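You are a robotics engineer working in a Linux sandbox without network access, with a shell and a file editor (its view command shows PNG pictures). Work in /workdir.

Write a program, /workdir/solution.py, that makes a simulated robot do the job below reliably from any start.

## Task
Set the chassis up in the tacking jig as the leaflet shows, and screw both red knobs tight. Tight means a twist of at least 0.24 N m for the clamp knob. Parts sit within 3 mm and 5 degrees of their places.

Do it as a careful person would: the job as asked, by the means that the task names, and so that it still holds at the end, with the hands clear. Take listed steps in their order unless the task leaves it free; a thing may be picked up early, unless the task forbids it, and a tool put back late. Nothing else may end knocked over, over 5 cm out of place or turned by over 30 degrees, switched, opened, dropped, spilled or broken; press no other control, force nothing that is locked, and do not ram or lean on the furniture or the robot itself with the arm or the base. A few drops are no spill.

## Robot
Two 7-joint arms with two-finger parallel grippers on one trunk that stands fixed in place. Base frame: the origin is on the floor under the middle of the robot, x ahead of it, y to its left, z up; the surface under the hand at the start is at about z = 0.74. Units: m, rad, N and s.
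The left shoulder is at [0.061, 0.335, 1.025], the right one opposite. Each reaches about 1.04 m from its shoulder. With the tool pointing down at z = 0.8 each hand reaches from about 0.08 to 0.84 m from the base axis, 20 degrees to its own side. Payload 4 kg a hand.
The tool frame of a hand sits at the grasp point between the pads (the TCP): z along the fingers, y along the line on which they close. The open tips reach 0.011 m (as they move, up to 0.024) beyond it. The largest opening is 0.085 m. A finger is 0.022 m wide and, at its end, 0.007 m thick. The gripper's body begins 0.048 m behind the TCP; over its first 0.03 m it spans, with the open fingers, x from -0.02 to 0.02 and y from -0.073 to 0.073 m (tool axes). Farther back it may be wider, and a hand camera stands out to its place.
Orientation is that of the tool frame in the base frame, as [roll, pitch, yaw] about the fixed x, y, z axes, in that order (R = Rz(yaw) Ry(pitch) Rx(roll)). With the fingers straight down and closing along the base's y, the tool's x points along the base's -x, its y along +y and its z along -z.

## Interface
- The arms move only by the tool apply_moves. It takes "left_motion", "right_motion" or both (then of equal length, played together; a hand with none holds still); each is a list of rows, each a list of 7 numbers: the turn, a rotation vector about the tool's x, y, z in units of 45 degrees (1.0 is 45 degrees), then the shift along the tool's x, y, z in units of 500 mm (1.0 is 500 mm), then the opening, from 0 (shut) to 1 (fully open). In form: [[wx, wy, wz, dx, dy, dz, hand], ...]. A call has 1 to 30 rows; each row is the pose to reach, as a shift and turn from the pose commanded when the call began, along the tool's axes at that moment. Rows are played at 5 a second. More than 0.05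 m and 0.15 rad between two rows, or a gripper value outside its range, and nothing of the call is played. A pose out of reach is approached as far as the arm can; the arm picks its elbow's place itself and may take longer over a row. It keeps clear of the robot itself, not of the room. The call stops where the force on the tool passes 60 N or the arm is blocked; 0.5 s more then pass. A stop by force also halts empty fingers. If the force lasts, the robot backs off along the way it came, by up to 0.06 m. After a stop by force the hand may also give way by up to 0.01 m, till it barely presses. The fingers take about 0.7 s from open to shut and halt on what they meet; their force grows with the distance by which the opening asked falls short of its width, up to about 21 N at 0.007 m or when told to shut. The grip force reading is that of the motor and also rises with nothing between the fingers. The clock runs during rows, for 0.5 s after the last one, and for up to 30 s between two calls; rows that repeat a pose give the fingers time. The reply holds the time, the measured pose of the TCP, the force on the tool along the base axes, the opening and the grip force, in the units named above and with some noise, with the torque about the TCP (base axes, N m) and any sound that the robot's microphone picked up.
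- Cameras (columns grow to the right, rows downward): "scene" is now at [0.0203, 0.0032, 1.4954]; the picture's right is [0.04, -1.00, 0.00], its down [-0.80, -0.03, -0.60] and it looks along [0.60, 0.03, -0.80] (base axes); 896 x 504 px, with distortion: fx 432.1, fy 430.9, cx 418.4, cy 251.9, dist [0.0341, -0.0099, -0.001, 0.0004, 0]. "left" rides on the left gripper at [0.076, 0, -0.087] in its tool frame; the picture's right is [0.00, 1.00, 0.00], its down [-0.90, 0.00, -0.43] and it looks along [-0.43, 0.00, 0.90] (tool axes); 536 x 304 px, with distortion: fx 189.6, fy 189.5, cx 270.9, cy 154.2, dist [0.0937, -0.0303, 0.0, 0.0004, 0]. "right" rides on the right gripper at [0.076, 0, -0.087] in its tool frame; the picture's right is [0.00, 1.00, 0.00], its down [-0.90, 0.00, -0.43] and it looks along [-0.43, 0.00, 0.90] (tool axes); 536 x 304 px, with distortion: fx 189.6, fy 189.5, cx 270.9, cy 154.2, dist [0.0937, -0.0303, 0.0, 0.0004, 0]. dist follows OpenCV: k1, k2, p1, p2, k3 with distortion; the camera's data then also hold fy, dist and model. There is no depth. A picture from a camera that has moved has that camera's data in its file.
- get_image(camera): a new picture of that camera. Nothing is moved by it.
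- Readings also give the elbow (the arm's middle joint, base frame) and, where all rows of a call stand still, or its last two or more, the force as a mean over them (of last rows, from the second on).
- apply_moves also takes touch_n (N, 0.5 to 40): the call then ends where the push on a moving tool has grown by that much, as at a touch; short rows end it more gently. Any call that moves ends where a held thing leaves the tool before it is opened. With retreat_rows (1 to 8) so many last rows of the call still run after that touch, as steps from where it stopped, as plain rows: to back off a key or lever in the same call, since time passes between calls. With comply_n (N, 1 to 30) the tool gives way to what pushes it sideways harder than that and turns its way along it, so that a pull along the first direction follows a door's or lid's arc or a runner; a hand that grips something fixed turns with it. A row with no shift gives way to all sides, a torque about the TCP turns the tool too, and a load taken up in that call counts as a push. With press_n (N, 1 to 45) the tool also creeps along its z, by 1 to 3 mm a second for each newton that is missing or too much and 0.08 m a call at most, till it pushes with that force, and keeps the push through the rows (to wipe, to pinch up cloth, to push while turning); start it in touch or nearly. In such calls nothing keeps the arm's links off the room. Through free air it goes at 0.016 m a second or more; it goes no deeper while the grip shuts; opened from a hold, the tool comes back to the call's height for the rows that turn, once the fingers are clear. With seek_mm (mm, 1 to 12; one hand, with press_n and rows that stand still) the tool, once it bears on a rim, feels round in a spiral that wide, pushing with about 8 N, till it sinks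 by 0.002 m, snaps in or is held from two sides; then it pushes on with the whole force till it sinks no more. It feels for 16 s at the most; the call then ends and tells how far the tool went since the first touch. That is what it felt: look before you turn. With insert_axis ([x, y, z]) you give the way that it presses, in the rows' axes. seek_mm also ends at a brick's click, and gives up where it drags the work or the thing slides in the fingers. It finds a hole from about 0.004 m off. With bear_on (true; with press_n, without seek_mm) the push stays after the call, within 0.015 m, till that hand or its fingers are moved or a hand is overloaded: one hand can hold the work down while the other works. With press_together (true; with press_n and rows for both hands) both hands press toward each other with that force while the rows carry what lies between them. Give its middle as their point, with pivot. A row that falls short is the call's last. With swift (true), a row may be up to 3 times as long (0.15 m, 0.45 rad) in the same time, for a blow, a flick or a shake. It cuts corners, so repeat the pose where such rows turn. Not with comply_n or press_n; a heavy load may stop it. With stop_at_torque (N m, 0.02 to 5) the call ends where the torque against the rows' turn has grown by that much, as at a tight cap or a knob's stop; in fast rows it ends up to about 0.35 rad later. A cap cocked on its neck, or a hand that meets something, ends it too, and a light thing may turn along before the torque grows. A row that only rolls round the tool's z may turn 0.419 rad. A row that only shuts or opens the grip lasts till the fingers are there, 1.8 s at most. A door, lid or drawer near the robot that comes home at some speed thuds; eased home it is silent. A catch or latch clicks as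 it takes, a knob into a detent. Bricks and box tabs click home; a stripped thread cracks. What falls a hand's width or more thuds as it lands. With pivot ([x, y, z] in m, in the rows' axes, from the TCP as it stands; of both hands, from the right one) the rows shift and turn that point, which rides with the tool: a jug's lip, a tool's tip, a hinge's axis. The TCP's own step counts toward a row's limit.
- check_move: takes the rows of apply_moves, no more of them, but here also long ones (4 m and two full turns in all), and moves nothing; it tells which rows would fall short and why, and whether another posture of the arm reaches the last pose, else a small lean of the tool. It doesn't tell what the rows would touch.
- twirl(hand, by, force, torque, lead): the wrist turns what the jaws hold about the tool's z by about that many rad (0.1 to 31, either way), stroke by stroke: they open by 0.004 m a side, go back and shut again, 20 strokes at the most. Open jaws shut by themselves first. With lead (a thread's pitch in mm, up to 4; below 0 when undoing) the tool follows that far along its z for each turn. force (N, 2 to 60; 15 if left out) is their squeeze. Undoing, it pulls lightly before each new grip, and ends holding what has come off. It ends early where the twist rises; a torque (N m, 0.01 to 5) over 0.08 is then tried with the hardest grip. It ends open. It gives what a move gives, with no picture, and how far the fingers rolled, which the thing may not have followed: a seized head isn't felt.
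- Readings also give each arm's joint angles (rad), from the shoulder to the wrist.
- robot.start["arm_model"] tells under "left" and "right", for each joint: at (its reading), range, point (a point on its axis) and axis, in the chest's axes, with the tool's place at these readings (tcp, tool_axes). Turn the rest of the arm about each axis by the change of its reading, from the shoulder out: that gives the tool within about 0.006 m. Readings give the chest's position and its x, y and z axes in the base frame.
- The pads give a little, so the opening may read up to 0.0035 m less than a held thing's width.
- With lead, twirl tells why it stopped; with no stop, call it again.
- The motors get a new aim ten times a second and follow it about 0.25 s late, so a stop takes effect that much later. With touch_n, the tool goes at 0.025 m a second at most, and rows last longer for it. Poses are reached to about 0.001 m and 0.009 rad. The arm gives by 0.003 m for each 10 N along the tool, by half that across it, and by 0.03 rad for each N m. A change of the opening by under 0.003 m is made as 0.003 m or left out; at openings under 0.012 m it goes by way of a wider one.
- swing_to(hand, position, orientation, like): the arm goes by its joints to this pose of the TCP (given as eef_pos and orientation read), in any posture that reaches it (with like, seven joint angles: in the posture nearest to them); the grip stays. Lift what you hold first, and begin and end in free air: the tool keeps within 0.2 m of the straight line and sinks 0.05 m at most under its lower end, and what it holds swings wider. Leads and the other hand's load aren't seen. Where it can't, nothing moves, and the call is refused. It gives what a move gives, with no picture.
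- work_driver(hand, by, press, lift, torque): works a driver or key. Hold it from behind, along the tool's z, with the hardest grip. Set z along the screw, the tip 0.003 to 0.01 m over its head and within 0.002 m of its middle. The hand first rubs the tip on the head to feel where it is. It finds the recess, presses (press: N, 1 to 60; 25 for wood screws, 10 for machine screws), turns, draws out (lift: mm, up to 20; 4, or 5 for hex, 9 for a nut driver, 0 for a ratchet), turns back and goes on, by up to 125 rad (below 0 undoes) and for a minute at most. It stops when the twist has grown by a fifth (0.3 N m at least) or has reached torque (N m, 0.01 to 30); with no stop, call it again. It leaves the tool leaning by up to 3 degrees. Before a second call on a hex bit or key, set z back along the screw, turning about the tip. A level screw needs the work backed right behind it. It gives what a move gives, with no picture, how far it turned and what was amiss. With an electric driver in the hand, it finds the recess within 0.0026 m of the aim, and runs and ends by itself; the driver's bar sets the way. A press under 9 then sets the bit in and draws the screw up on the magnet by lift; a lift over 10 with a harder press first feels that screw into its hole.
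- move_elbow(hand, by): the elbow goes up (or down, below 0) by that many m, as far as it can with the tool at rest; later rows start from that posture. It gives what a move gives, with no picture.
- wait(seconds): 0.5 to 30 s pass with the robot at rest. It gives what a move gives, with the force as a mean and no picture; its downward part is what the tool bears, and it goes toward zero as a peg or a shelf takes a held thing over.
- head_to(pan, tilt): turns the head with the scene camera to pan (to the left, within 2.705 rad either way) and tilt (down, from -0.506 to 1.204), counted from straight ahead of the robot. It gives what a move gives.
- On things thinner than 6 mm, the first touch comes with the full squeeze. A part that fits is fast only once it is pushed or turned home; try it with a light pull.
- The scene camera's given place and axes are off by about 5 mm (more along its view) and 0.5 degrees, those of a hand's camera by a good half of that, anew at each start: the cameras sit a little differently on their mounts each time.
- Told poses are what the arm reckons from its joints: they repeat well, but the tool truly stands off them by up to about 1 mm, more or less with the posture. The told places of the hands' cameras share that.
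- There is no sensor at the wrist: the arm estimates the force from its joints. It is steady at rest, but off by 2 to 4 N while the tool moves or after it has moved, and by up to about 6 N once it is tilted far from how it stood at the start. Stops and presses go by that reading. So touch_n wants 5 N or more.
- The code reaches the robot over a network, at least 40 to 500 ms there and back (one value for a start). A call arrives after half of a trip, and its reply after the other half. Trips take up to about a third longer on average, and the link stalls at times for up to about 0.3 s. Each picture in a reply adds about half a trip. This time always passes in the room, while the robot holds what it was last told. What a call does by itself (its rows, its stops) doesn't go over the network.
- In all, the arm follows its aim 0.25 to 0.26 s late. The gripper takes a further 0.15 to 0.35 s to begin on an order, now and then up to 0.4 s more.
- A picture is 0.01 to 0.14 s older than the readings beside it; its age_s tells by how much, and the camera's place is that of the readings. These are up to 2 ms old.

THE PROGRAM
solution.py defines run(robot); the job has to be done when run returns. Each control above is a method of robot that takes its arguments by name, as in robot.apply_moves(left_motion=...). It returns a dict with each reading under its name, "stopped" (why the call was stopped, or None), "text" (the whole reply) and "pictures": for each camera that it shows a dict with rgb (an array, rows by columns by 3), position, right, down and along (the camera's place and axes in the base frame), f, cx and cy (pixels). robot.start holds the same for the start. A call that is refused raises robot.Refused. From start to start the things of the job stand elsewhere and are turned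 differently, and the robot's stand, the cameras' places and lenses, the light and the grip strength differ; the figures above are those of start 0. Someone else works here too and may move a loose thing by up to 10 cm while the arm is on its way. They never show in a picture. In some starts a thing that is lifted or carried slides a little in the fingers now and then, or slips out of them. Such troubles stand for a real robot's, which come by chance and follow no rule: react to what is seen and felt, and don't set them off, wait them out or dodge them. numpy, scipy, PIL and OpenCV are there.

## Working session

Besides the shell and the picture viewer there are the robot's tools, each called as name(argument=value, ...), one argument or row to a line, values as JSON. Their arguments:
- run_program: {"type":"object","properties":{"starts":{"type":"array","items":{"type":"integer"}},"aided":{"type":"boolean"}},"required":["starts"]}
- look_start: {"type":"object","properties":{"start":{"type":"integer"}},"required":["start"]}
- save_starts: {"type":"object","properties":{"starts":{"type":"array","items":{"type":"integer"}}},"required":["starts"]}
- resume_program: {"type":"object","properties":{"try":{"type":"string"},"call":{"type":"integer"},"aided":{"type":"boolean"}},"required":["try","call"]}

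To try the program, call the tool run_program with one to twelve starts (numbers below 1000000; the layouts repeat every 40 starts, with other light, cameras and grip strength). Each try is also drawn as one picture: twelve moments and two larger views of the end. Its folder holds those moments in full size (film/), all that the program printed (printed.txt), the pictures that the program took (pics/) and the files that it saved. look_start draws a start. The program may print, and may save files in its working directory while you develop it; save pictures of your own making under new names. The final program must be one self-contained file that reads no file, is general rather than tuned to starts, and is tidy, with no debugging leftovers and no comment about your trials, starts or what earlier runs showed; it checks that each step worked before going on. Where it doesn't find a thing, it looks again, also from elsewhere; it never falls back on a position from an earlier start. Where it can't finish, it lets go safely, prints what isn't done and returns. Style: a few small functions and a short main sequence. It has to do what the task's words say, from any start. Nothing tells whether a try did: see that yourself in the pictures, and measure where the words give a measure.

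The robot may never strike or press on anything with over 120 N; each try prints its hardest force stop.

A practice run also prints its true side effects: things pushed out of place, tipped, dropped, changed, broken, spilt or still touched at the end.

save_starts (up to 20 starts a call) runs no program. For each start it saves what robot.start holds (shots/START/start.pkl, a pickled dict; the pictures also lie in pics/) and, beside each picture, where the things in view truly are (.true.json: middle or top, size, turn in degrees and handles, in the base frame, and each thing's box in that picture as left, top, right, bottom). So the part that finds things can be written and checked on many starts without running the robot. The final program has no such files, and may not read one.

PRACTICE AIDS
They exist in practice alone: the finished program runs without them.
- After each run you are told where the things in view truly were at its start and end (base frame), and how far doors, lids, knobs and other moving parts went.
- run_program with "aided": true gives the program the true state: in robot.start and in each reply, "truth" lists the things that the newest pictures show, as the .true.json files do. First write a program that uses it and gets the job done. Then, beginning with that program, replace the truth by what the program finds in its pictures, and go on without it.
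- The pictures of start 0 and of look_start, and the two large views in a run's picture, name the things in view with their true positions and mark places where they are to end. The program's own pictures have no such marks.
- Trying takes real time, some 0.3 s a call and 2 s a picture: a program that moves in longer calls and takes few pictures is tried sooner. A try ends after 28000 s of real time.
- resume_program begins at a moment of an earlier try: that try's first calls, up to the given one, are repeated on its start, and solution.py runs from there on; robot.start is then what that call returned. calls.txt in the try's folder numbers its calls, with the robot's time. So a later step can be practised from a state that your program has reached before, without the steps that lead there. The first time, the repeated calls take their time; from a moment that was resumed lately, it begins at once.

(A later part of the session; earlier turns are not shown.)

```bash
cd /workdir/dev; cat p0*.py p1*.py p2*.py p3*.py
```

```text
import collections
import functools

import cv2
import numpy as np
from scipy.spatial.transform import Rotation

X, Y, Z = np.eye(3)
DEG = np.pi / 180
MM = 0.001


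class Trouble(Exception):
    """A step did not work out; the caller may look again and repeat it."""


# ---------------------------------------------------------------- poses

def turn(vector):
    return cv2.Rodrigues(np.asarray(vector, float))[0]


def turn_of(R):
    return Rotation.from_matrix(R).as_rotvec()


def pose(at=(0, 0, 0), R=np.eye(3)):
    T = np.eye(4)
    T[:3, :3], T[:3, 3] = R, at
    return T


def flat(x, y, z, yaw=0.0):
    return pose((x, y, z), turn(yaw * Z))


def inverse(T):
    return pose(-T[:3, :3].T @ T[:3, 3], T[:3, :3].T)


def apply(T, points):
    return np.asarray(points) @ T[:3, :3].T + T[:3, 3]


def shifted(T, by):
    return pose(T[:3, 3] + by, T[:3, :3])


def yaw_of(T):
    return np.arctan2(T[1, 0], T[0, 0])


def tilt_of(T):
    return np.arccos(np.clip(T[2, 2], -1, 1))


def unit(v):
    return v / (np.linalg.norm(v, axis=-1, keepdims=True) + 1e-12)


def wrap(angle):
    return (angle + np.pi) % (2 * np.pi) - np.pi


def tool_axes(heading, lean=(0, 0, 0)):
    """Fingers down with the camera on the side of `heading`, then leaned by a level turn."""
    return turn(lean) @ turn(heading * Z) @ np.diag([1.0, -1.0, -1.0])


def heading_and_lean(R):
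    axis = np.cross(-Z, R[:, 2])
    lean = unit(axis) * np.arctan2(np.linalg.norm(axis), -R[2, 2])
    return yaw_of(turn(-lean) @ R), lean


# ---------------------------------------------------------------- shapes, drawn in mm
# An edge is a row: point, tangent, outward direction, contrast (+1 lighter inside, -1 darker, 0 either).

def line(a, b, out, contrast=0, step=5):
    a, b = np.array(a) * MM, np.array(b) * MM
    n = int(max(np.linalg.norm(b - a) / (step * MM), 2))
    along = (np.arange(n)[:, None] + 0.5) / n
    return np.c_[a + (b - a) * along, np.tile([*unit(b - a), *out, contrast], (n, 1))]


def ring(x, y, z, radius, contrast=0, n=20):
    angle = np.arange(n)[:, None] * 2 * np.pi / n
    out = np.cos(angle) * X + np.sin(angle) * Y
    return np.c_[([x, y, z] + radius * out) * MM, np.cross(Z, out), out, np.full(n, contrast)]


def frame(x, y, z, hx, hy, contrast=0, step=5):
    return np.vstack([line((x - hx, y + s * hy, z), (x + hx, y + s * hy, z), s * Y, contrast, step) for s in (-1, 1)] +
                     [line((x + s * hx, y - hy, z), (x + s * hx, y + hy, z), s * X, contrast, step) for s in (-1, 1)])


def carried(T, edges):
    R = T[:3, :3].T
    return np.c_[apply(T, edges[:, :3]), edges[:, 3:6] @ R, edges[:, 6:9] @ R, edges[:, 9]]


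def box(hx, hy, z0, z1, x=0, y=0):
    return (x, y, (z0 + z1) / 2, hx, hy, abs(z1 - z0) / 2, False)


def rod(radius, z0, z1, x=0, y=0):
    return (x, y, (z0 + z1) / 2, radius, radius, (z1 - z0) / 2, True)


class Shape:
    """Boxes and upright rods, with the edges by which a camera knows them."""

    def __init__(self, solids, marks=(), outlined=False, spacing=4):
        self.solids = [(np.array(s[:3]) * MM, np.array(s[3:6]) * MM, s[6]) for s in solids]
        self.marks = np.vstack([np.zeros((0, 10)), *marks])
        self.outlined = outlined
        self.skins = [self.skin(*solid, spacing * MM) for solid in self.solids]
        self.cloud = np.vstack(self.skins)
        self.height = self.cloud[:, 2].max()
        self.middle = Z * self.height / 2
        self.radius = np.linalg.norm(self.cloud[:, :2], axis=1).max()

    @staticmethod
    def skin(middle, half, is_rod, spacing):
        axes = [np.linspace(-1, 1, int(np.ceil(2 * h / spacing)) + 1) for h in half]
        grid = np.stack(np.meshgrid(*axes), -1).reshape(-1, 3)
        grid = grid[abs(grid).max(1) == 1]
        if is_rod:
            grid[:, :2] = unit(grid[:, :2]) * abs(grid[:, :2]).max(1, keepdims=True)
        return middle + grid * half

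    def blocks(self, points, eye, margin=-0.15 * MM):
        """Which of the sight lines from the points to the eye pass through the shape."""
        way = eye - points
        way[abs(way) < 1e-9] = 1e-9
        hit = np.zeros(len(points), bool)
        for middle, half, is_rod in self.solids:
            p, half = points - middle, half + margin
            t = np.sort([(-half - p) / way, (half - p) / way], axis=0)
            enter, leave = np.maximum(t[0].max(1), 0), np.minimum(t[1].min(1), 1)
            if is_rod:
                a, b = (way[:, :2] ** 2).sum(1), (way[:, :2] * p[:, :2]).sum(1)
                root = np.sqrt(np.maximum(b * b - a * ((p[:, :2] ** 2).sum(1) - half[0] ** 2), 0))
                enter, leave = np.maximum(enter, (-b - root) / a), np.minimum(leave, (root - b) / a)
            hit |= enter < leave
        return hit

    def outline(self, eye):
        """The edges along which the shape stands against its background."""
        edges = []
        for middle, half, is_rod in self.solids:
            (x, y, z), (hx, hy, hz) = middle / MM, half / MM
            if is_rod:
                edges += [ring(x, y, z + s * hz, hx, n=int(8 + 1.6 * hx)) for s in (-1, 1)]
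                to_eye = (eye - middle) * (1, 1, 0)
                angle = np.arccos(min(half[0] / np.linalg.norm(to_eye), 1))
                for out in (turn(s * angle * Z) @ unit(to_eye) for s in (-1, 1)):
                    edges.append(line((x, y, z - hz) + hx * out, (x, y, z + hz) + hx * out, out, step=2))
            else:
                edges += [frame(x, y, z + s * hz, hx, hy, step=3) for s in (-1, 1)]
                edges += [line((x + s * hx, y + t * hy, z - hz), (x + s * hx, y + t * hy, z + hz), X, step=3)
                          for s in (-1, 1) for t in (-1, 1)]
        edges = np.vstack(edges)
        across = unit(np.cross(edges[:, 3:6], edges[:, :3] - eye))
        behind = edges[:, :3] + 0.1 * unit(edges[:, :3] - eye)
        left, right = (self.blocks(behind + s * 0.8 * MM * across, eye, 0) for s in (1, -1))
        edges[:, 6:9] = np.where(left[:, None], -across, across)
        return edges[left != right]

    def edges(self, eye):
        edges = np.vstack([self.outline(eye), self.marks]) if self.outlined else self.marks
        return edges[~self.blocks(edges[:, :3], eye)]


def tip_length(gap):
    """How far the finger tips reach beyond the TCP at this opening."""
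    return np.sqrt(0.057 ** 2 - (gap / 2 - 0.0055) ** 2) - 0.0323


@functools.cache
def gripper(gap_mm):
    """The pads and the rest of a hand, in the tool frame."""
    tip, inner = tip_length(gap_mm * MM) / MM, gap_mm / 2
    pads, rest = [], [box(20, 42, -100, -48), rod(40, -330, -100), box(10, 18, -118, -82, x=-45),
                      box(18, 15, -116, -83, x=82), box(25, 46, -165, -140, x=58)]
    for s in (-1, 1):
        pads += [box(11, 3.5, tip - 38, tip, y=s * (inner + 3.5)), box(8, 3, tip - 38, tip - 7, y=s * (inner + 9.5))]
        rest.append(box(14, 9, tip - 44, tip - 38, y=s * (inner + 10)))
        for k in range(5):
            near, far = max(inner + 1 - k * inner / 4, 1), min(inner + 39 + 10 * k, 64 + 0.14 * gap_mm)
            rest.append(box(14 + min(4 * k, 6), (far - near) / 2, tip - 56 - 12 * k, tip - 44 - 12 * k, y=s * (far + near) / 2))
    return Shape(pads, spacing=5), Shape(rest, spacing=10)


def plate(tabs, body, notch):
    top = [line((s * notch, y, 38), (s * tabs, y, 38), y * Y, step=4) for s in (-1, 1) for y in (-1, 1)]
    ends = [line((x, -0.6, 38), (x, 0.6, 38), np.sign(x) * X) for x in (-tabs, tabs)]
    return Shape([box(tabs, 1, 19, 38), box(body, 1, 0, 19)], top + ends)


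def channel_marks():
    marks = [ring(s * 48, s * 24, 2, 4.5) for s in (-1, 1)]
    marks += [line((s * 80, -46, 2), (s * 80, 46, 2), s * X) for s in (-1, 1)]
    for y, out in ((-50, -Y), (-48, Y), (48, -Y), (50, Y)):
        marks += [line((x - 20, y, 40), (x + 20, y, 40), out) for x in (-48, 0, 48)]
    return marks


SHAPES = {
    'jig': Shape([box(155, 75, -20, 0)] + [rod(4, 0, 80, x=s * 104) for s in (-1, 1)] +
                 [rod(7.5, 0, 5, s * 141, t * 61) for s in (-1, 1) for t in (-1, 1)],
                 [frame(0, 0, 0, 154.7, 74.7, step=8)] +
                 [ring(s * x, s * y, 0, 5.5, -1, 16) for s in (-1, 1) for x, y in ((134, 0), (48, 24))], spacing=5),
    'rack': Shape([box(84, 92, 0, 16)], [frame(0, 0, 16, 84, 92, 1, 8)]),
    'block': Shape([box(105, 55, 0, 18)] + [box(5, 20, 18, 26, x, -25) for x in (26, 78)],
                   [frame(0, 0, 18, 105, 55, 1, 8)] + [ring(x, 28, 18, 5.5, -1, 12) for x in (-78, -26, 26, 78)]),
    'leaflet': Shape([box(212, 96, 0, 6, y=95)] + [box(212, 6, 20 * k, 20 * k + 24, y=6 + 11.5 * k) for k in range(13)],
                     [line((-210, 0, 4), (210, 0, 4), -Y, step=12)] +
                     [line((s * 210, 0, 4), (s * 210, 190, 4), s * X) for s in (-1, 1)], spacing=500),
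    'bin': Shape([box(72, 104, 0, 90)], [line((s * 63, -40, 85), (s * 63, 95, 85), s * X) for s in (-1, 1)] +
                 [line((-63, 95, 85), (63, 95, 85), Y, step=3)], spacing=500),
    'channel': Shape([box(80, 50, 0, 2)] + [box(80, 1, 0, 40, y=y) for y in (-49, 49)], channel_marks()),
    'wall': plate(54, 47.5, 3),
    'divider': plate(54, 47.5, 3),
    'spine': plate(78, 70.5, 0),
    'bar': Shape([box(55, 8, 0, 12)], [frame(0, 0, 12, 55, 8, step=3)], outlined=True),
    'strap': Shape([box(41, 12.5, 0, 10)], [frame(0, 0, 10, 41, 12.5, step=4)] + [ring(x, 0, 10, 5, -1) for x in (-1, 29)],
                   outlined=True),
    'pin': Shape([rod(5, 0, 12), rod(8, 12, 20), rod(4, 20, 40), rod(2.6, 40, 44)], [ring(0, 0, 20, 8)], outlined=True),
    'boss': Shape([rod(8, 0, 16)], [ring(0, 0, z, r, c) for z in (0, 16) for r, c in ((8, 0), (4.4, -1))], outlined=True),
    'post': Shape([rod(5, 0, 12), rod(9, 12, 60), rod(3.7, 60, 68)], outlined=True),
    'washer': Shape([rod(11.5, 0, 4)], [ring(0, 0, 4, 11.3), ring(0, 0, 4, 4.7)], outlined=True),
    'knob': Shape([rod(8.5, 0, 8), rod(16, 8, 20)], [ring(0, 0, 20, 16), ring(0, 0, 20, 4, -1)], outlined=True),
}

# ---------------------------------------------------------------- pictures

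def sample(image, uv):
    uv = uv.astype(np.float32)
    flat_uv = uv.reshape(-1, uv.shape[-2], 2)
    values = cv2.remap(image, flat_uv, None, cv2.INTER_LINEAR, borderMode=cv2.BORDER_CONSTANT)
    return values.reshape(uv.shape[:-1] + image.shape[2:])


def ramp(value, low, high):
    return np.clip((value - low) / (high - low), 0, 1).astype(np.float32)


class View:
    """One picture with its camera. `mount` is the camera's shift and turn from its told place."""

    def __init__(self, picture, mount=np.zeros(6), tool=None, gap=0.085):
        u, _, vt = np.linalg.svd(np.array([picture['right'], picture['down'], picture['along']]).T)
        self.told, self.mount, self.tool, self.gap = pose(picture['position'], u @ vt), mount, tool, gap
        self.focal = np.array([picture['f'], picture.get('fy', picture['f'])])
        self.centre = np.array([picture['cx'], picture['cy']])
        self.dist = np.array(picture.get('dist', np.zeros(5)), float)
        self.rgb = picture['rgb'].astype(np.float32)
        self.size = np.array(self.rgb.shape[1::-1])

    @property
    def camera(self):
        return self.told @ pose(self.mount[:3], turn(self.mount[3:]))

    @property
    def eye(self):
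        return self.camera[:3, 3]

    def project(self, points):
        q = apply(inverse(self.camera), points)
        x, y = np.moveaxis(q[..., :2] / np.maximum(q[..., 2:], 1e-3), -1, 0)
        r = np.minimum(x * x + y * y, 3.0)
        k1, k2, p1, p2, k3 = self.dist
        gain = 1 + r * (k1 + r * (k2 + r * k3))
        uv = [x * gain + 2 * p1 * x * y + p2 * (r + 2 * x * x), y * gain + p1 * (r + 2 * y * y) + 2 * p2 * x * y]
        return np.stack(uv, -1) * self.focal + self.centre

    def rays(self, uv):
        lens = np.c_[np.diag([*self.focal, 0])[:, :2], [*self.centre, 1]]
        xy = cv2.undistortPoints(np.reshape(uv, (-1, 1, 2)).astype(float), lens, self.dist).reshape(-1, 2)
        return np.c_[xy, np.ones(len(xy))] @ self.camera[:3, :3].T

    def on_level(self, uv, z):
        rays = self.rays(uv)
        return self.eye + rays * ((z - self.eye[2]) / np.minimum(rays[:, 2:], -1e-3))

    def behind_hand(self, points, margin):
        if self.tool is None:
            return np.zeros(len(points), bool)
        pads, rest = gripper(round(self.gap / MM))
        points, eye = apply(inverse(self.tool), points), apply(inverse(self.tool), self.eye)
        eye = eye + 0.03 * unit(points - eye)
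        return pads.blocks(points, eye, margin) | rest.blocks(points, eye, margin)

    def clear(self):
        """1 where the picture is not covered by the camera's own hand, else 0."""
        uv = np.stack(np.meshgrid(*(np.arange(1.5, n, 4) for n in self.size)), -1)
        covered = self.behind_hand(self.eye + self.rays(uv), 2 * MM).reshape(uv.shape[:2])
        return cv2.erode(cv2.resize(1 - covered.astype(np.float32), self.size), np.ones((5, 5))).round()

    def shows(self, points):
        return sample(self.clear, self.project(np.reshape(points, (-1, 3)))) > 0.99

    def logs(self):
        """Log colours, counted from the grey of the bench."""
        logs = np.log(self.rgb + 8)
        pixels = logs[::4, ::4][self.clear[::4, ::4] > 0]
        pixels = pixels[np.ptp(pixels, axis=1) <= max(np.percentile(np.ptp(pixels, axis=1), 20), 0.2)]
        return logs - np.median(pixels[pixels.mean(1) <= np.percentile(pixels.mean(1), 70)], axis=0)

    def directions(self):
        """Edge directions as doubled angles, of length 1 where the edge is distinct."""
        gy, gx = np.gradient(cv2.GaussianBlur(np.log(self.rgb + 25), (0, 0), 0.5), axis=(0, 1))
        doubled = np.dstack([(gx * gx - gy * gy).mean(2), 2 * (gx * gy).mean(2)])
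        return doubled / ((gx * gx + gy * gy).mean(2, keepdims=True) + 0.035 ** 2)

    def colours(self):
        """How much each pixel looks like each material, from 0 to 1."""
        light, warm, yellow = self.logs.mean(2), self.logs[..., 0] - self.logs[..., 1], self.logs[..., 1] - self.logs[..., 2]
        around = cv2.medianBlur(np.clip(128 + 60 * light, 0, 255).astype(np.uint8), 5) / np.float32(60)
        speckle = cv2.GaussianBlur(abs(light + 128 / 60 - around), (0, 0), 2)
        return {'blue': ramp(-warm - yellow, 0.25, 0.5),
                'red': ramp(warm - 1.5 * abs(yellow), 0.12, 0.3),
                'copper': ramp(warm - 0.35 * yellow, 0.06, 0.2) * ramp(yellow, 0.15, 0.27),
                'brass': ramp(yellow - warm, 0.28, 0.42),
                'black': ramp(-light, 0.5, 0.9) * ramp(-abs(warm + yellow), -0.7, -0.4),
                'steel': ramp(speckle, 0.01, 0.05) * ramp(-abs(warm + yellow), -0.4, -0.2) * ramp(light, -1.0, -0.6)}


# ---------------------------------------------------------------- fitting edges

def find_edges(view, edges, reach):
    """Looks across each edge for the nearest strong step; gives normals, the steps' offsets and weights."""
    uv = view.project(edges[:, :3])
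    along = unit(view.project(edges[:, :3] + 1e-4 * edges[:, 3:6]) - uv)
    normal = along[:, ::-1] * (1, -1)
    outward = view.project(edges[:, :3] + 1e-4 * edges[:, 6:9]) - uv
    normal[(outward * normal).sum(1) < 0] *= -1
    s = np.arange(-reach - 1, reach + 1.01, 0.5)
    spots = uv[:, None] + s[:, None] * normal[:, None]
    profile = sum(sample(view.rgb, spots + k * along[:, None]) for k in (-0.8, 0, 0.8)) / 3
    drop = profile[:, :-2] - profile[:, 2:]
    step = np.where(edges[:, 9:] == 0, np.sqrt((drop ** 2).mean(2)), drop.mean(2) * edges[:, 9:])
    before, here, after = step[:, :-2], step[:, 1:-1], step[:, 2:]
    merit = np.sqrt(np.maximum(here, 0)) * (here >= before) * (here > after) * np.exp(-0.5 * (s[2:-2] / reach) ** 2)
    best = np.arange(len(uv)), merit.argmax(1)
    bend = np.minimum(before[best] - 2 * here[best] + after[best], -1e-6)
    offset = s[2:-2][best[1]] + np.clip(0.25 * (before[best] - after[best]) / bend, -0.5, 0.5)
    weight = np.clip((here[best] - 2.5) / 8, 0, 1) * (merit[best] > 0)
    return normal, (uv * normal).sum(1) + offset, weight


def fit(views, edges_of, points_of, start, spread, reaches):
    """Bends parameters until modelled edges lie on the pictures' edges.

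    edges_of(x, view) gives the visible edges, points_of(x, view, points) carries them to the base frame.
    Returns the parameters and the share of edges that were found in their place.
    """
    x, share = np.array(start, float), 0.0
    for reach in reaches:
        rows = []
        for view in views:
            edges = edges_of(x, view)
            if len(edges) < 4:
                continue
            normal, target, weight = find_edges(view, carried(points_of(x, view), edges), reach)
            miss = [(view.project(apply(points_of(x + dx, view), edges[:, :3])) * normal).sum(1) - target
                    for dx in (*np.diag(spread) * 1e-3, 0)]
            rows.append(np.c_[(np.array(miss[:-1]) - miss[-1]).T * 1e3, miss[-1], weight])
        if not rows:
            return x, 0.0
        rows = np.vstack(rows)
        J, miss, weight, step = rows[:, :-2], rows[:, -2], rows[:, -1], np.zeros(len(x))
        for scale in np.geomspace(0.6 * reach, max(0.15 * reach, 0.45), 6):
            w = weight / (1 + ((miss + J @ step) / scale) ** 2) ** 2 / 0.5 ** 2
            step = -np.linalg.solve(J.T @ (J * w[:, None]) + np.eye(len(x)), J.T @ (w * miss) + (x - start) / spread)
        x = x + step * spread
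        share = np.mean((weight > 0.1) & (abs(miss + J @ step) < 0.8))
    return x, share


def visible_edges(kind, T, view, others=()):
    """The edges of a thing at T, in its own frame, that neither the hand nor other things hide."""
    edges = SHAPES[kind].edges(apply(inverse(T), view.eye))
    points = apply(T, edges[:, :3])
    uv = view.project(points)
    seen = ((uv > 6) & (uv < view.size - 6)).all(1) & ~view.behind_hand(points, 1.5 * MM)
    for other in others:
        back = inverse(other.T)
        seen &= ~SHAPES[other.kind].blocks(apply(back, points), apply(back, view.eye))
    return edges[seen]


def fit_pose(kind, T, views, spread, reaches=(5, 3, 2, 2), others=(), axes=np.eye(3)):
    """Refines T by a shift and a turn in `axes`; spread gives their likely sizes in mm and degrees."""
    middle = apply(T, SHAPES[kind].middle)

    def placed(x, view=None):
        return pose(middle + axes @ x[:3], turn(axes @ x[3:])) @ pose(-middle) @ T

    spread = np.maximum(spread, 1e-3) * np.repeat([MM, DEG], 3)
    x, share = fit(views, lambda x, view: visible_edges(kind, placed(x), view, others), placed, np.zeros(6), spread, reaches)
    return placed(x), share


# ---------------------------------------------------------------- searching the bench

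CELL = 3 * MM
BENCH = np.stack(np.meshgrid(np.arange(0.2, 1.2, CELL), np.arange(-0.75, 0.7, CELL), indexing='ij'), -1)


def level(z):
    return np.dstack([BENCH, np.full(BENCH.shape[:2], z)])


def edge_map(views, z):
    """Edge directions on the level z (as doubled angles), averaged over the views."""
    total, count = 0, 0.3
    for view in views:
        uv = view.project(level(z))
        gray = cv2.GaussianBlur(np.log(sample(view.rgb, uv).mean(2) + 15), (0, 0), 0.7)
        valid = cv2.erode(sample(view.clear, uv), np.ones((5, 5))) > 0.99
        weight = valid * np.minimum(view.focal[0] * CELL / np.linalg.norm(level(z) - view.eye, axis=2) / 1.5, 1) ** 2
        gx, gy = np.gradient(gray)
        total = total + weight * (gx + 1j * gy) ** 2 / (gx * gx + gy * gy + 0.025 ** 2)
        count = count + weight
    return cv2.GaussianBlur(np.dstack([total.real / count, total.imag / count]).astype(np.float32), (0, 0), 0.8)


def search_bench(edges, views, z, yaws, allowed=1):
    """The best allowed place on the bench for level edges whose frame lies at height z, with its score."""
    heights = edges[:, 2].round(4)
    maps = {h: edge_map(views, z + h) for h in np.unique(heights)}
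    half = int(np.linalg.norm(edges[:, :2], axis=1).max() / CELL) + 2
    best = (-1, None)
    for yaw in yaws:
        turned, score = carried(flat(0, 0, 0, yaw * DEG), edges), 0
        for h, directions in maps.items():
            chosen = turned[heights == h]
            doubled = (chosen[:, 6] + 1j * chosen[:, 7]) ** 2
            kernel = np.zeros((2 * half + 1, 2 * half + 1, 2), np.float32)
            np.add.at(kernel, tuple((chosen[:, :2] / CELL + half).round().astype(int).T), np.c_[doubled.real, doubled.imag])
            score = score + sum(cv2.filter2D(directions[..., k], -1, kernel[..., k], borderType=cv2.BORDER_CONSTANT) for k in (0, 1))
        score = score * allowed / len(edges)
        cell = np.unravel_index(score.argmax(), score.shape)
        best = max(best, (score[cell], flat(*BENCH[cell], z, yaw * DEG)), key=lambda found: found[0])
    return best



# ---------------------------------------------------------------- arms

UPPER_ARM, FOREARM, WRIST_TO_TCP, REACH = 0.4208, 0.3143, 0.3095, 0.728
WIDE = 0.085


class Arm:
    """One arm: where it is, what it can reach, and its plain moves."""

    def __init__(self, robot, side):
        self.robot, self.side, self.sign = robot, side, 1 if side == 'left' else -1
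        self.shoulder = np.add(robot.start['chest position'], robot.start['arm_model'][side]['point'][1])
        self.mount, self.parked = np.zeros(6), False
        self.load, self.hold = None, None
        self.read(robot.start)
        self.aim, self.opening = self.T.copy(), min(self.gap, WIDE)

    def read(self, reply):
        def get(name):
            return np.array(reply[f'{self.side}_{name}'], float)
        self.T = pose(get('eef_pos'), Rotation.from_euler('xyz', get('orientation')).as_matrix())
        self.force, self.gap, self.roll = get('ft_force'), float(get('finger_gap')), -self.sign * get('joint angles')[6]
        self.reply = reply

    def wrist(self, T):
        return T[..., :3, 3] - WRIST_TO_TCP * T[..., :3, 2] - self.shoulder

    def posture(self, T):
        """Shoulder-to-wrist distance, wrist bend and hand roll at tool poses, with the elbow up."""
        wrist = self.wrist(T)
        reach = np.linalg.norm(wrist, axis=-1, keepdims=True)
        along = np.minimum((reach ** 2 + UPPER_ARM ** 2 - FOREARM ** 2) / (2 * reach), UPPER_ARM)
        elbow = along * wrist / reach + np.sqrt(UPPER_ARM ** 2 - along ** 2) * unit(Z - wrist * wrist[..., 2:] / reach ** 2)
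        x, y, z = np.einsum('...i,...ij->j...', unit(wrist - elbow), T[..., :3, :3])
        return reach[..., 0], np.arccos(np.clip(z, -1, 1)), np.arctan2(y, x)

    def reaches(self, T, slack=0.0):
        reach, bend, roll = self.posture(T)
        return ((0.27 < reach) & (reach < REACH + 1e-4) & (18 * DEG - slack < bend) & (bend < 112 * DEG + slack / 2) &
                (abs(roll) < 142 * DEG + 2 * slack))

    def drawn_in(self, T):
        """T, moved level toward the shoulder if it lies beyond reach."""
        wrist = self.wrist(T)
        excess = np.linalg.norm(wrist[:2]) - np.sqrt(REACH ** 2 - wrist[2] ** 2)
        return shifted(T, -max(excess, 0) * unit(wrist * (1, 1, 0)))

    def between(self, A, B, step=0.04):
        """Rows from A to B that turn the hand the way round that its last joint allows."""
        (h0, l0), (h1, l1) = heading_and_lean(A[:3, :3]), heading_and_lean(B[:3, :3])
        roll = self.roll + wrap(self.posture(A)[2] - self.roll) if A is self.aim else self.posture(A)[2]
        free = self.posture(B)[2] - roll
        spin = free + wrap(h1 - h0 - free)
        n = int(max(np.linalg.norm(B[:3, 3] - A[:3, 3]) / step, np.hypot(spin, np.linalg.norm(l1 - l0)) / 0.125)) + 1
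        return [self.drawn_in(pose(A[:3, 3] + (B[:3, 3] - A[:3, 3]) * t, tool_axes(h0 + spin * t, l0 + (l1 - l0) * t)))
                for t in np.arange(1, n + 1) / n]

    def play(self, path, **options):
        """Plays tool poses as rows; tells why the robot stopped them, if it did."""
        for k in range(0, len(path), 22):
            steps = [inverse(self.aim) @ T for T in path[k:k + 22]]
            rows = [[*(turn_of(D[:3, :3]) / (45 * DEG)), *(D[:3, 3] / 0.5), self.opening / WIDE] for D in steps]
            self.aim = self.aim @ steps[-1]
            self.follow(self.robot.apply_moves(**{f'{self.side}_motion': np.array(rows).tolist()}, **options))
            if self.reply['stopped']:
                return self.reply['stopped']

    def follow(self, reply):
        """Takes the readings, and corrects the commanded pose where the arm ended clearly off it."""
        self.read(reply)
        shift, twist = self.T[:3, 3] - self.aim[:3, 3], turn_of(self.T[:3, :3] @ self.aim[:3, :3].T)
        self.aim = pose(self.aim[:3, 3] + shift * (abs(shift) > 0.7 * MM), turn(twist * (abs(twist) > 0.007)) @ self.aim[:3, :3])

    def move(self, T, step=0.04, **options):
        return self.play(self.between(self.aim, T, step), **options)

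    def grip(self, opening):
        self.opening = min(opening, WIDE)
        self.play([self.aim])

    def look(self):
        picture = self.robot.get_image(camera=self.side)['pictures'][self.side]
        return View(picture, self.mount, self.T, self.gap)
```

```bash
cd /workdir/dev; cat p4*.py p5*.py p6*.py
```

```text
# ---------------------------------------------------------------- finding the things

def calibrate(views, jig):
    """Fits the mount that these views of one camera share, together with the jig's pose."""
    mount = views[0].mount

    def placed(x, view):
        mount[:] = x[4:]
        return shifted(jig, x[:3]) @ flat(0, 0, 0, x[3])

    x, share = fit(views, lambda x, view: visible_edges('jig', placed(x, view), view), placed, np.zeros(10),
                   np.array([8 * MM, 8 * MM, 0.3 * MM, 2 * DEG] + [3 * MM] * 3 + [0.4 * DEG] * 3), (9, 7, 5, 3, 2, 2, 2))
    return placed(x, None), share


MATERIAL = {'bar': 'copper', 'strap': 'blue', 'knob': 'red', 'boss': 'brass', 'post': 'black', 'pin': 'steel', 'washer': 'steel'}
TABLE = 0.74


class Thing:
    def __init__(self, kind, T):
        self.kind, self.T, self.placed = kind, T, False

    @property
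    def middle(self):
        return apply(self.T, SHAPES[self.kind].middle)


def cells(points, size):
    return (points[..., :2] - BENCH[0, 0]) / size


def height_map(things, margin=0.0):
    """The height of the topmost thing over each square millimetre of the bench, widened by a margin."""
    heights = np.full(np.multiply(BENCH.shape[:2], round(CELL / MM)), TABLE, np.float32)
    skins = [apply(thing.T, skin) for thing in things for skin in SHAPES[thing.kind].skins]
    for skin in sorted(skins, key=lambda points: points[:, 2].max()):
        hull = cv2.convexHull((cells(skin, MM)[:, ::-1] * 16).round().astype(np.int32))
        cv2.fillConvexPoly(heights, hull, float(skin[:, 2].max()), shift=4)
    return cv2.dilate(heights, cv2.getStructuringElement(cv2.MORPH_ELLIPSE, (2 * round(margin / MM) + 1,) * 2))


def height_at(heights, points):
    index = np.clip(cells(points, MM).round().astype(int), 0, np.subtract(heights.shape, 1))
    return heights[index[..., 0], index[..., 1]]


def colour_maps(views, z, screens=()):
    """How much the level z looks like each material, averaged over the views that the screens leave free."""
    total, count, points = dict.fromkeys(views[0].colours, 0), 0.2, level(z)
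    for view in views:
        uv = view.project(points)
        weight = sample(view.clear, uv) * np.minimum(0.36 / np.linalg.norm(points - view.eye, axis=2), 1) ** 3
        for screen in screens:
            corners = apply(screen.T, SHAPES[screen.kind].cloud) - view.eye
            shadow = view.eye + corners * np.clip((z - view.eye[2]) / np.minimum(corners[:, 2:], -1e-3), 1, 10)
            cv2.fillConvexPoly(weight, cv2.convexHull(cells(shadow, CELL)[:, ::-1].round().astype(np.int32)), 0)
        total = {name: total[name] + weight * sample(view.colours[name], uv) for name in total}
        count = count + weight
    return {name: total[name] / count for name in total}


def likely_spots(kind, maps, allowed, count):
    """The allowed places where the material of this kind is densest."""
    blur = max(0.3 * SHAPES[kind].radius, 4 * MM) / CELL
    density = np.max([cv2.GaussianBlur(colours[MATERIAL[kind]], (0, 0), blur) for colours in maps], axis=0)
    peaks = allowed & (density == cv2.dilate(density, np.ones((9, 9)))) & (density > 0.05)
    return BENCH[peaks][np.argsort(-density[peaks])[:count]]


def resting_poses(kind):
    """The ways in which a thing can rest over the origin of a level floor."""
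    shape = SHAPES[kind]
    turns = {'bar': range(0, 180, 6), 'strap': range(0, 360, 8)}.get(kind, [0])
    axes = [turn(yaw * DEG * Z) for yaw in turns]
    if kind in ('pin', 'boss', 'post'):
        axes += [turn(yaw * DEG * Z) @ turn(90 * DEG * Y) for yaw in range(0, 180 if kind == 'boss' else 360, 15)]
    return [pose(-R @ shape.middle * (1, 1, 0) - Z * (shape.cloud @ R[2]).min(), R) for R in axes]


def likeness(kind, T, views, others, shifts=np.zeros((1, 3))):
    """How well edges and colour in the views agree with a thing at T plus each of the shifts."""
    total, count = np.zeros(len(shifts)), 10.0
    for view in views:
        edges = carried(T, visible_edges(kind, T, view, others))
        if len(edges) < 4:
            continue
        uv = view.project(edges[:, :3])
        along = unit(view.project(edges[:, :3] + 1e-4 * edges[:, 3:6]) - uv) @ (1, 1j)
        moved = (view.project(edges[:, :3].mean(0) + shifts) - view.project(edges[:, :3].mean(0)))[:, None]
        sharp = -(sample(view.directions, uv + moved) @ (1, 1j) * along.conj() ** 2).real
        inside = view.project(edges[:, :3] + 2.5 * MM * edges[:, 6:9] * np.where(edges[:, 9:] < 0, 1, -1))
        total += (0.7 * sharp + 0.3 * sample(view.colours[MATERIAL[kind]], inside + moved)).sum(1)
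        count += len(edges)
    return total / count


def best_views(views, point, count):
    return sorted((view for view in views if view.shows(point)[0]), key=lambda view: np.linalg.norm(view.eye - point))[:count]


def near(things, point, distance):
    return [thing for thing in things if np.linalg.norm((thing.middle - point)[:2]) < distance + SHAPES[thing.kind].radius]


def settle(kind, T, views, others):
    """Fits a thing as resting level, or as tilted where that agrees clearly better with the views."""
    T, share = fit_pose(kind, T, views, (3, 3, 0.3, 0, 0, 8), (3, 2, 2), others)
    tilted, better = fit_pose(kind, T, views, (3, 3, 3, 10, 10, 8), (4, 3, 2, 2), others)
    return (tilted, better) if better > share + 0.1 and len(views) > 1 else (T, share)


def recognise(kind, spot, views, things, heights):
    """The best pose for a thing of this kind close to the spot, with its likeness."""
    span = 0.5 * SHAPES[kind].radius + 8 * MM
    grid = np.stack(np.meshgrid(np.arange(-span, span, 1.5 * MM), np.arange(-12, 13, 1.5) * MM, 0), -1).reshape(-1, 3)
    floors = np.unique(height_at(heights, np.append(spot, 0) + grid).round(3))[:3]
    point = np.append(spot, floors[0] + 8 * MM)
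    views, others = best_views(views, point, 5), near(things, point, 0.05)
    found = []
    for rest in resting_poses(kind):
        T = shifted(rest, [*spot, floors[0]])
        shifts = np.vstack([apply(flat(0, 0, floor - floors[0], np.arctan2(-T[0, 1], T[1, 1])), grid) for floor in floors])
        score = likeness(kind, T, views, [], shifts)
        found.append((score.max(), shifted(T, shifts[score.argmax()])))
    fits = [settle(kind, T, views, others)[0] for _, T in sorted(found, key=lambda f: -f[0])[:2]]
    return max(((likeness(kind, T, views, others)[0], T) for T in fits), key=lambda f: f[0])


# ---------------------------------------------------------------- planning grips

# Width between the pads, the plane midway between them, and the patch that they can touch: half length, foot, top (mm).
GRIPS = {'bar': (16, 0, 54, 0, 12), 'strap': (25, 0, 40, 0, 10), 'channel': (2, 49, 19, 14, 40),
         'wall': (2, 0, 47, 0, 38), 'divider': (2, 0, 47, 0, 38), 'spine': (2, 0, 70, 0, 38),
         'pin': (16, 0, 0, 12, 20), 'boss': (16, 0, 0, 0, 16), 'post': (18, 0, 0, 12, 60),
         'washer': (23, 0, 0, 0, 4), 'knob': (32, 0, 0, 8, 20)}
ROUND = ('pin', 'boss', 'post', 'washer', 'knob')
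PLATES = ('wall', 'divider', 'spine')
Plan = collections.namedtuple('Plan', 'cost arm pick place opening')


@functools.cache
def symmetries(kind):
    """The turns that leave a part looking the same."""
    yaws = range(0, 360, 15) if kind in ROUND else [0] if kind == 'strap' else [0, 180]
    turns = [flat(0, 0, 0, yaw * DEG) for yaw in yaws]
    if kind in ('bar', 'strap', 'boss', 'washer'):
        turns += [T @ pose(Z * SHAPES[kind].height, turn(np.pi * X)) for T in turns]
    return np.array(turns)


@functools.cache
def grips(kind):
    """Tool poses in the part's frame that hold it, each with a cost for a small or lopsided hold."""
    width, plane, half, foot, top = np.array(GRIPS[kind]) * MM
    patch = np.stack(np.meshgrid(np.arange(-half, half + 1e-6, 2 * MM), plane, np.arange(foot + MM / 2, top, MM)), -1).reshape(-1, 3)
    ample = (10 if half else 1) * min(top - foot, 0.024) / MM
    steps = int((half + 0.01) / (4 * MM))
    tips = np.stack(np.meshgrid(np.arange(-steps, steps + 1) * 4 * MM, plane,
                                np.arange(max(foot - 0.0045, top - 0.028), top + 0.008, (1 if top - foot < 0.02 else 2) * MM)), -1).reshape(-1, 3)
    poses, costs, most = [], [], 135 if kind in ROUND else 60
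    for side in [0] if kind in ROUND else [0, np.pi]:
        for pitch in [-4, 4, *np.arange(-most, most + 1, 7.5)]:
            R = tool_axes(side, Y * pitch * DEG)
            on_pad = (patch - tips[:, None]) @ R
            touched = (abs(on_pad[..., 0]) < 9.5 * MM) & (abs(on_pad[..., 2] + 0.019) < 0.0178)
            count = np.maximum(touched.sum(1), 1)
            lopsided, off_pad = (touched * patch[:, 0]).sum(1) / count, (touched * on_pad[..., 0]).sum(1) / count
            cost = 2 * np.maximum(1 - count / ample, 0) ** 2 + (lopsided / 0.04) ** 2 + 0.4 * (off_pad / 0.008) ** 2 + 2 * (top - tips[:, 2])
            good = count > 0.35 * ample
            poses += [pose(tip - R[:, 2] * tip_length(width), R) for tip in tips[good]]
            costs += list(cost[good])
    return np.array(poses), np.array(costs)


class Room:
    """Tells where a hand has room to come down on a part, with tight and with ample margins."""

    def __init__(self, others, part):
        self.maps = [(height_map(others, pads * MM), height_map(others + [part], rest * MM)) for pads, rest in ((2, 5), (4, 9))]

    def tips_free(self, poses, width):
        tips = np.array([[x, y * (width / 2 + 3 * MM), tip_length(width)] for x in (-0.011, 0.011) for y in (-1, 1)])
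        return above(self.maps[0][0], poses, tips, MM)

    def cost(self, poses, width, opening):
        pads, rest = gripper(round(opening / MM))
        pads = pads.cloud + Z * (tip_length(width) - tip_length(opening))
        tight, ample = (above(for_pads, poses, pads, MM) & above(for_rest, poses, rest.cloud, 4 * MM) for for_pads, for_rest in self.maps)
        return np.where(ample, 0, np.where(tight, 0.7, np.inf))


def above(heights, poses, cloud, gap):
    points = cloud @ np.swapaxes(poses[..., :3, :3], -1, -2) + poses[..., None, :3, 3]
    return (points[..., 2] > height_at(heights, points) + gap).all(-1)


def strain(arm, poses, easy_lean, rise):
    """A cost for leaning, rolling and stretching at tool poses; infinite where they or the way up are out of reach."""
    lean, camera_low = np.arccos(np.clip(-poses[..., 2, 2], -1, 1)), np.maximum(-poses[..., 2, 0], 0)
    reach, _, roll = arm.posture(poses)
    raised = poses.copy()
    raised[..., 2, 3] += rise
    cost = (lean / easy_lean) ** 2 + camera_low ** 2 + 0.04 * roll ** 2 + 0.3 * ramp(reach, 0.70, REACH)
    return np.where(arm.reaches(poses) & arm.reaches(raised) & (lean < 61 * DEG), cost, np.inf)


def plan_transfer(arms, part, target, others, easy_lean=30 * DEG, allowed=None):
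    """The easiest grip with which one of the arms can take the part and set it down at the target, or None."""
    kind, width = part.kind, GRIPS[part.kind][0] * MM
    poses, costs = grips(kind)
    if allowed is not None:
        poses, costs = poses[allowed(poses)], costs[allowed(poses)]
    ends = [(T @ symmetries(kind) @ poses[:, None], Room(others, Thing(kind, T))) for T in (part.T, target)]
    best = Plan(np.inf, None, None, None, None)
    for arm in arms:
        strains = [np.full(tools.shape[:2], np.inf) for tools, _ in ends]
        for (tools, room), cost, lean, rise in zip(ends, strains, (45 * DEG, easy_lean), (0.025, 0.045)):
            free = tools[..., 2, 2] < -0.48
            free[free] = room.tips_free(tools[free], width)
            cost[free] = strain(arm, tools[free], lean, rise)
        bound = costs + strains[0].min(1) + strains[1].min(1)
        for opening, extra in ((max(width + 0.011, 0.014), 0), (max(width + 0.006, 0.012), 0.5)):
            for k in np.argsort(bound)[:600]:
                if bound[k] + extra >= best.cost - 0.02:
                    break
                total, chosen = costs[k] + extra, []
                for (tools, room), cost in zip(ends, strains):
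                    usable = np.isfinite(cost[k])
                    options = cost[k][usable] + room.cost(tools[k][usable], width, opening)
                    total += options.min()
                    chosen.append(tools[k][usable][options.argmin()])
                    if total >= best.cost:
                        break
                else:
                    best = Plan(total, arm, *chosen, opening)
    return best if best.arm else None


# ---------------------------------------------------------------- getting about

class Cell:
    """The robot and what it knows of the bench."""

    def __init__(self, robot):
        self.robot, self.arms = robot, [Arm(robot, 'left'), Arm(robot, 'right')]
        self.things, self.jig = [], None

    def besides(self, part):
        return [thing for thing in self.things if thing is not part]

    def loose(self, *kinds):
        return [thing for thing in self.things if thing.kind in (kinds or GRIPS) and not thing.placed]


def bulk(arm):
    """Points on the hand and its load, in the tool frame."""
    clouds = [shape.cloud for gap in {arm.gap, max(arm.gap, arm.opening)} for shape in gripper(round(gap / MM))]
    return np.vstack(clouds + ([apply(arm.hold, SHAPES[arm.load.kind].cloud)] if arm.load else []))


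def route(cell, arm, T):
    """Rows that go up, across and down to T, no higher than the things on the bench require."""
    heights, cloud = height_map(cell.besides(arm.load), 0.011), bulk(arm)
    for z in np.arange(max(arm.aim[2, 3], T[2, 3]), 1.2, 0.012):
        A, B = (arm.drawn_in(shifted(P, Z * (z - P[2, 3]))) for P in (arm.aim, T))
        out = ((A + B)[:3, 3] / 2 - arm.shoulder) * (1, 1, 0)
        ways = [arm.between(A, B)]
        for P in (A, B):
            via = pose(arm.shoulder * (1, 1, 0) + 0.52 * unit(out) + z * Z, tool_axes(heading_and_lean(P[:3, :3])[0]))
            ways.append(arm.between(A, via) + arm.between(via, B))
        for way in ways[:1 if np.linalg.norm(A - B) < 0.2 and z < 1.0 else 3]:
            if arm.reaches(np.array(way), 12 * DEG).all() and above(heights, np.array([A] + way), cloud, 0.012).all():
                return arm.between(arm.aim, A, 0.025) + [A] + way + [B] + arm.between(B, T, 0.025)
    raise Trouble('no free way for the arm')


def travel(cell, arm, T):
    for other in cell.arms:
        if other is not arm and not other.parked:
            park(cell, other)
    arm.parked = False
    drive(arm, route(cell, arm, T))


def drive(arm, path):
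    stopped = arm.play(path)
    if stopped or np.linalg.norm(arm.T[:3, 3] - path[-1][:3, 3]) > 0.006:
        log('drive', arm.side, arm.T[:3, 3], path[-1][:3, 3], arm.reply[arm.side + '_joint angles'], arm.reply['text'][:300])  #DBG
        raise Trouble(f'the {arm.side} arm did not get through: {stopped or "out of reach"}')


def park(cell, arm):
    T = pose((0.33, arm.sign * 0.52, 1.0), tool_axes(0))
    drive(arm, route(cell, arm, T) if cell.things else arm.between(arm.aim, T))
    arm.parked = True


def facing_axes(arm, point):
    """Tool axes with which the arm looks at a point with ease."""
    out = (point - arm.shoulder) * (1, 1, 0)
    lean = np.clip((np.linalg.norm(out) - 0.62) / WRIST_TO_TCP, 0.2, 0.8)
    return tool_axes(np.arctan2(out[1], out[0]), lean * np.cross(unit(out), Z))


def nearer_arm(cell, point):
    return min(cell.arms, key=lambda arm: np.linalg.norm(point - arm.shoulder))


def close_views(cell, arm, point, R, distance=0.075):
    """Two views of a point with the tool axes R: one from aside, and then one along the fingers."""
    heights, cloud, views = height_map(cell.besides(arm.load), 0.008), bulk(arm), []
    for offsets in ([(-0.04, 0.055, -0.02), (-0.04, -0.055, -0.02), (0, 0.055, -0.03), (0, -0.055, -0.03)], [(0, 0, 0)]):
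        options = [arm.drawn_in(pose(point + R @ (offset - Z * (distance + more)) + Z * more, R))
                   for more in np.arange(0, 0.16, 0.01) for offset in offsets]
        T = next((T for T in options if arm.reaches(T, 8 * DEG) and above(heights, T, cloud, 0.008)), None)
        if T is not None:
            travel(cell, arm, T)
            views.append(arm.look())
    return views
```

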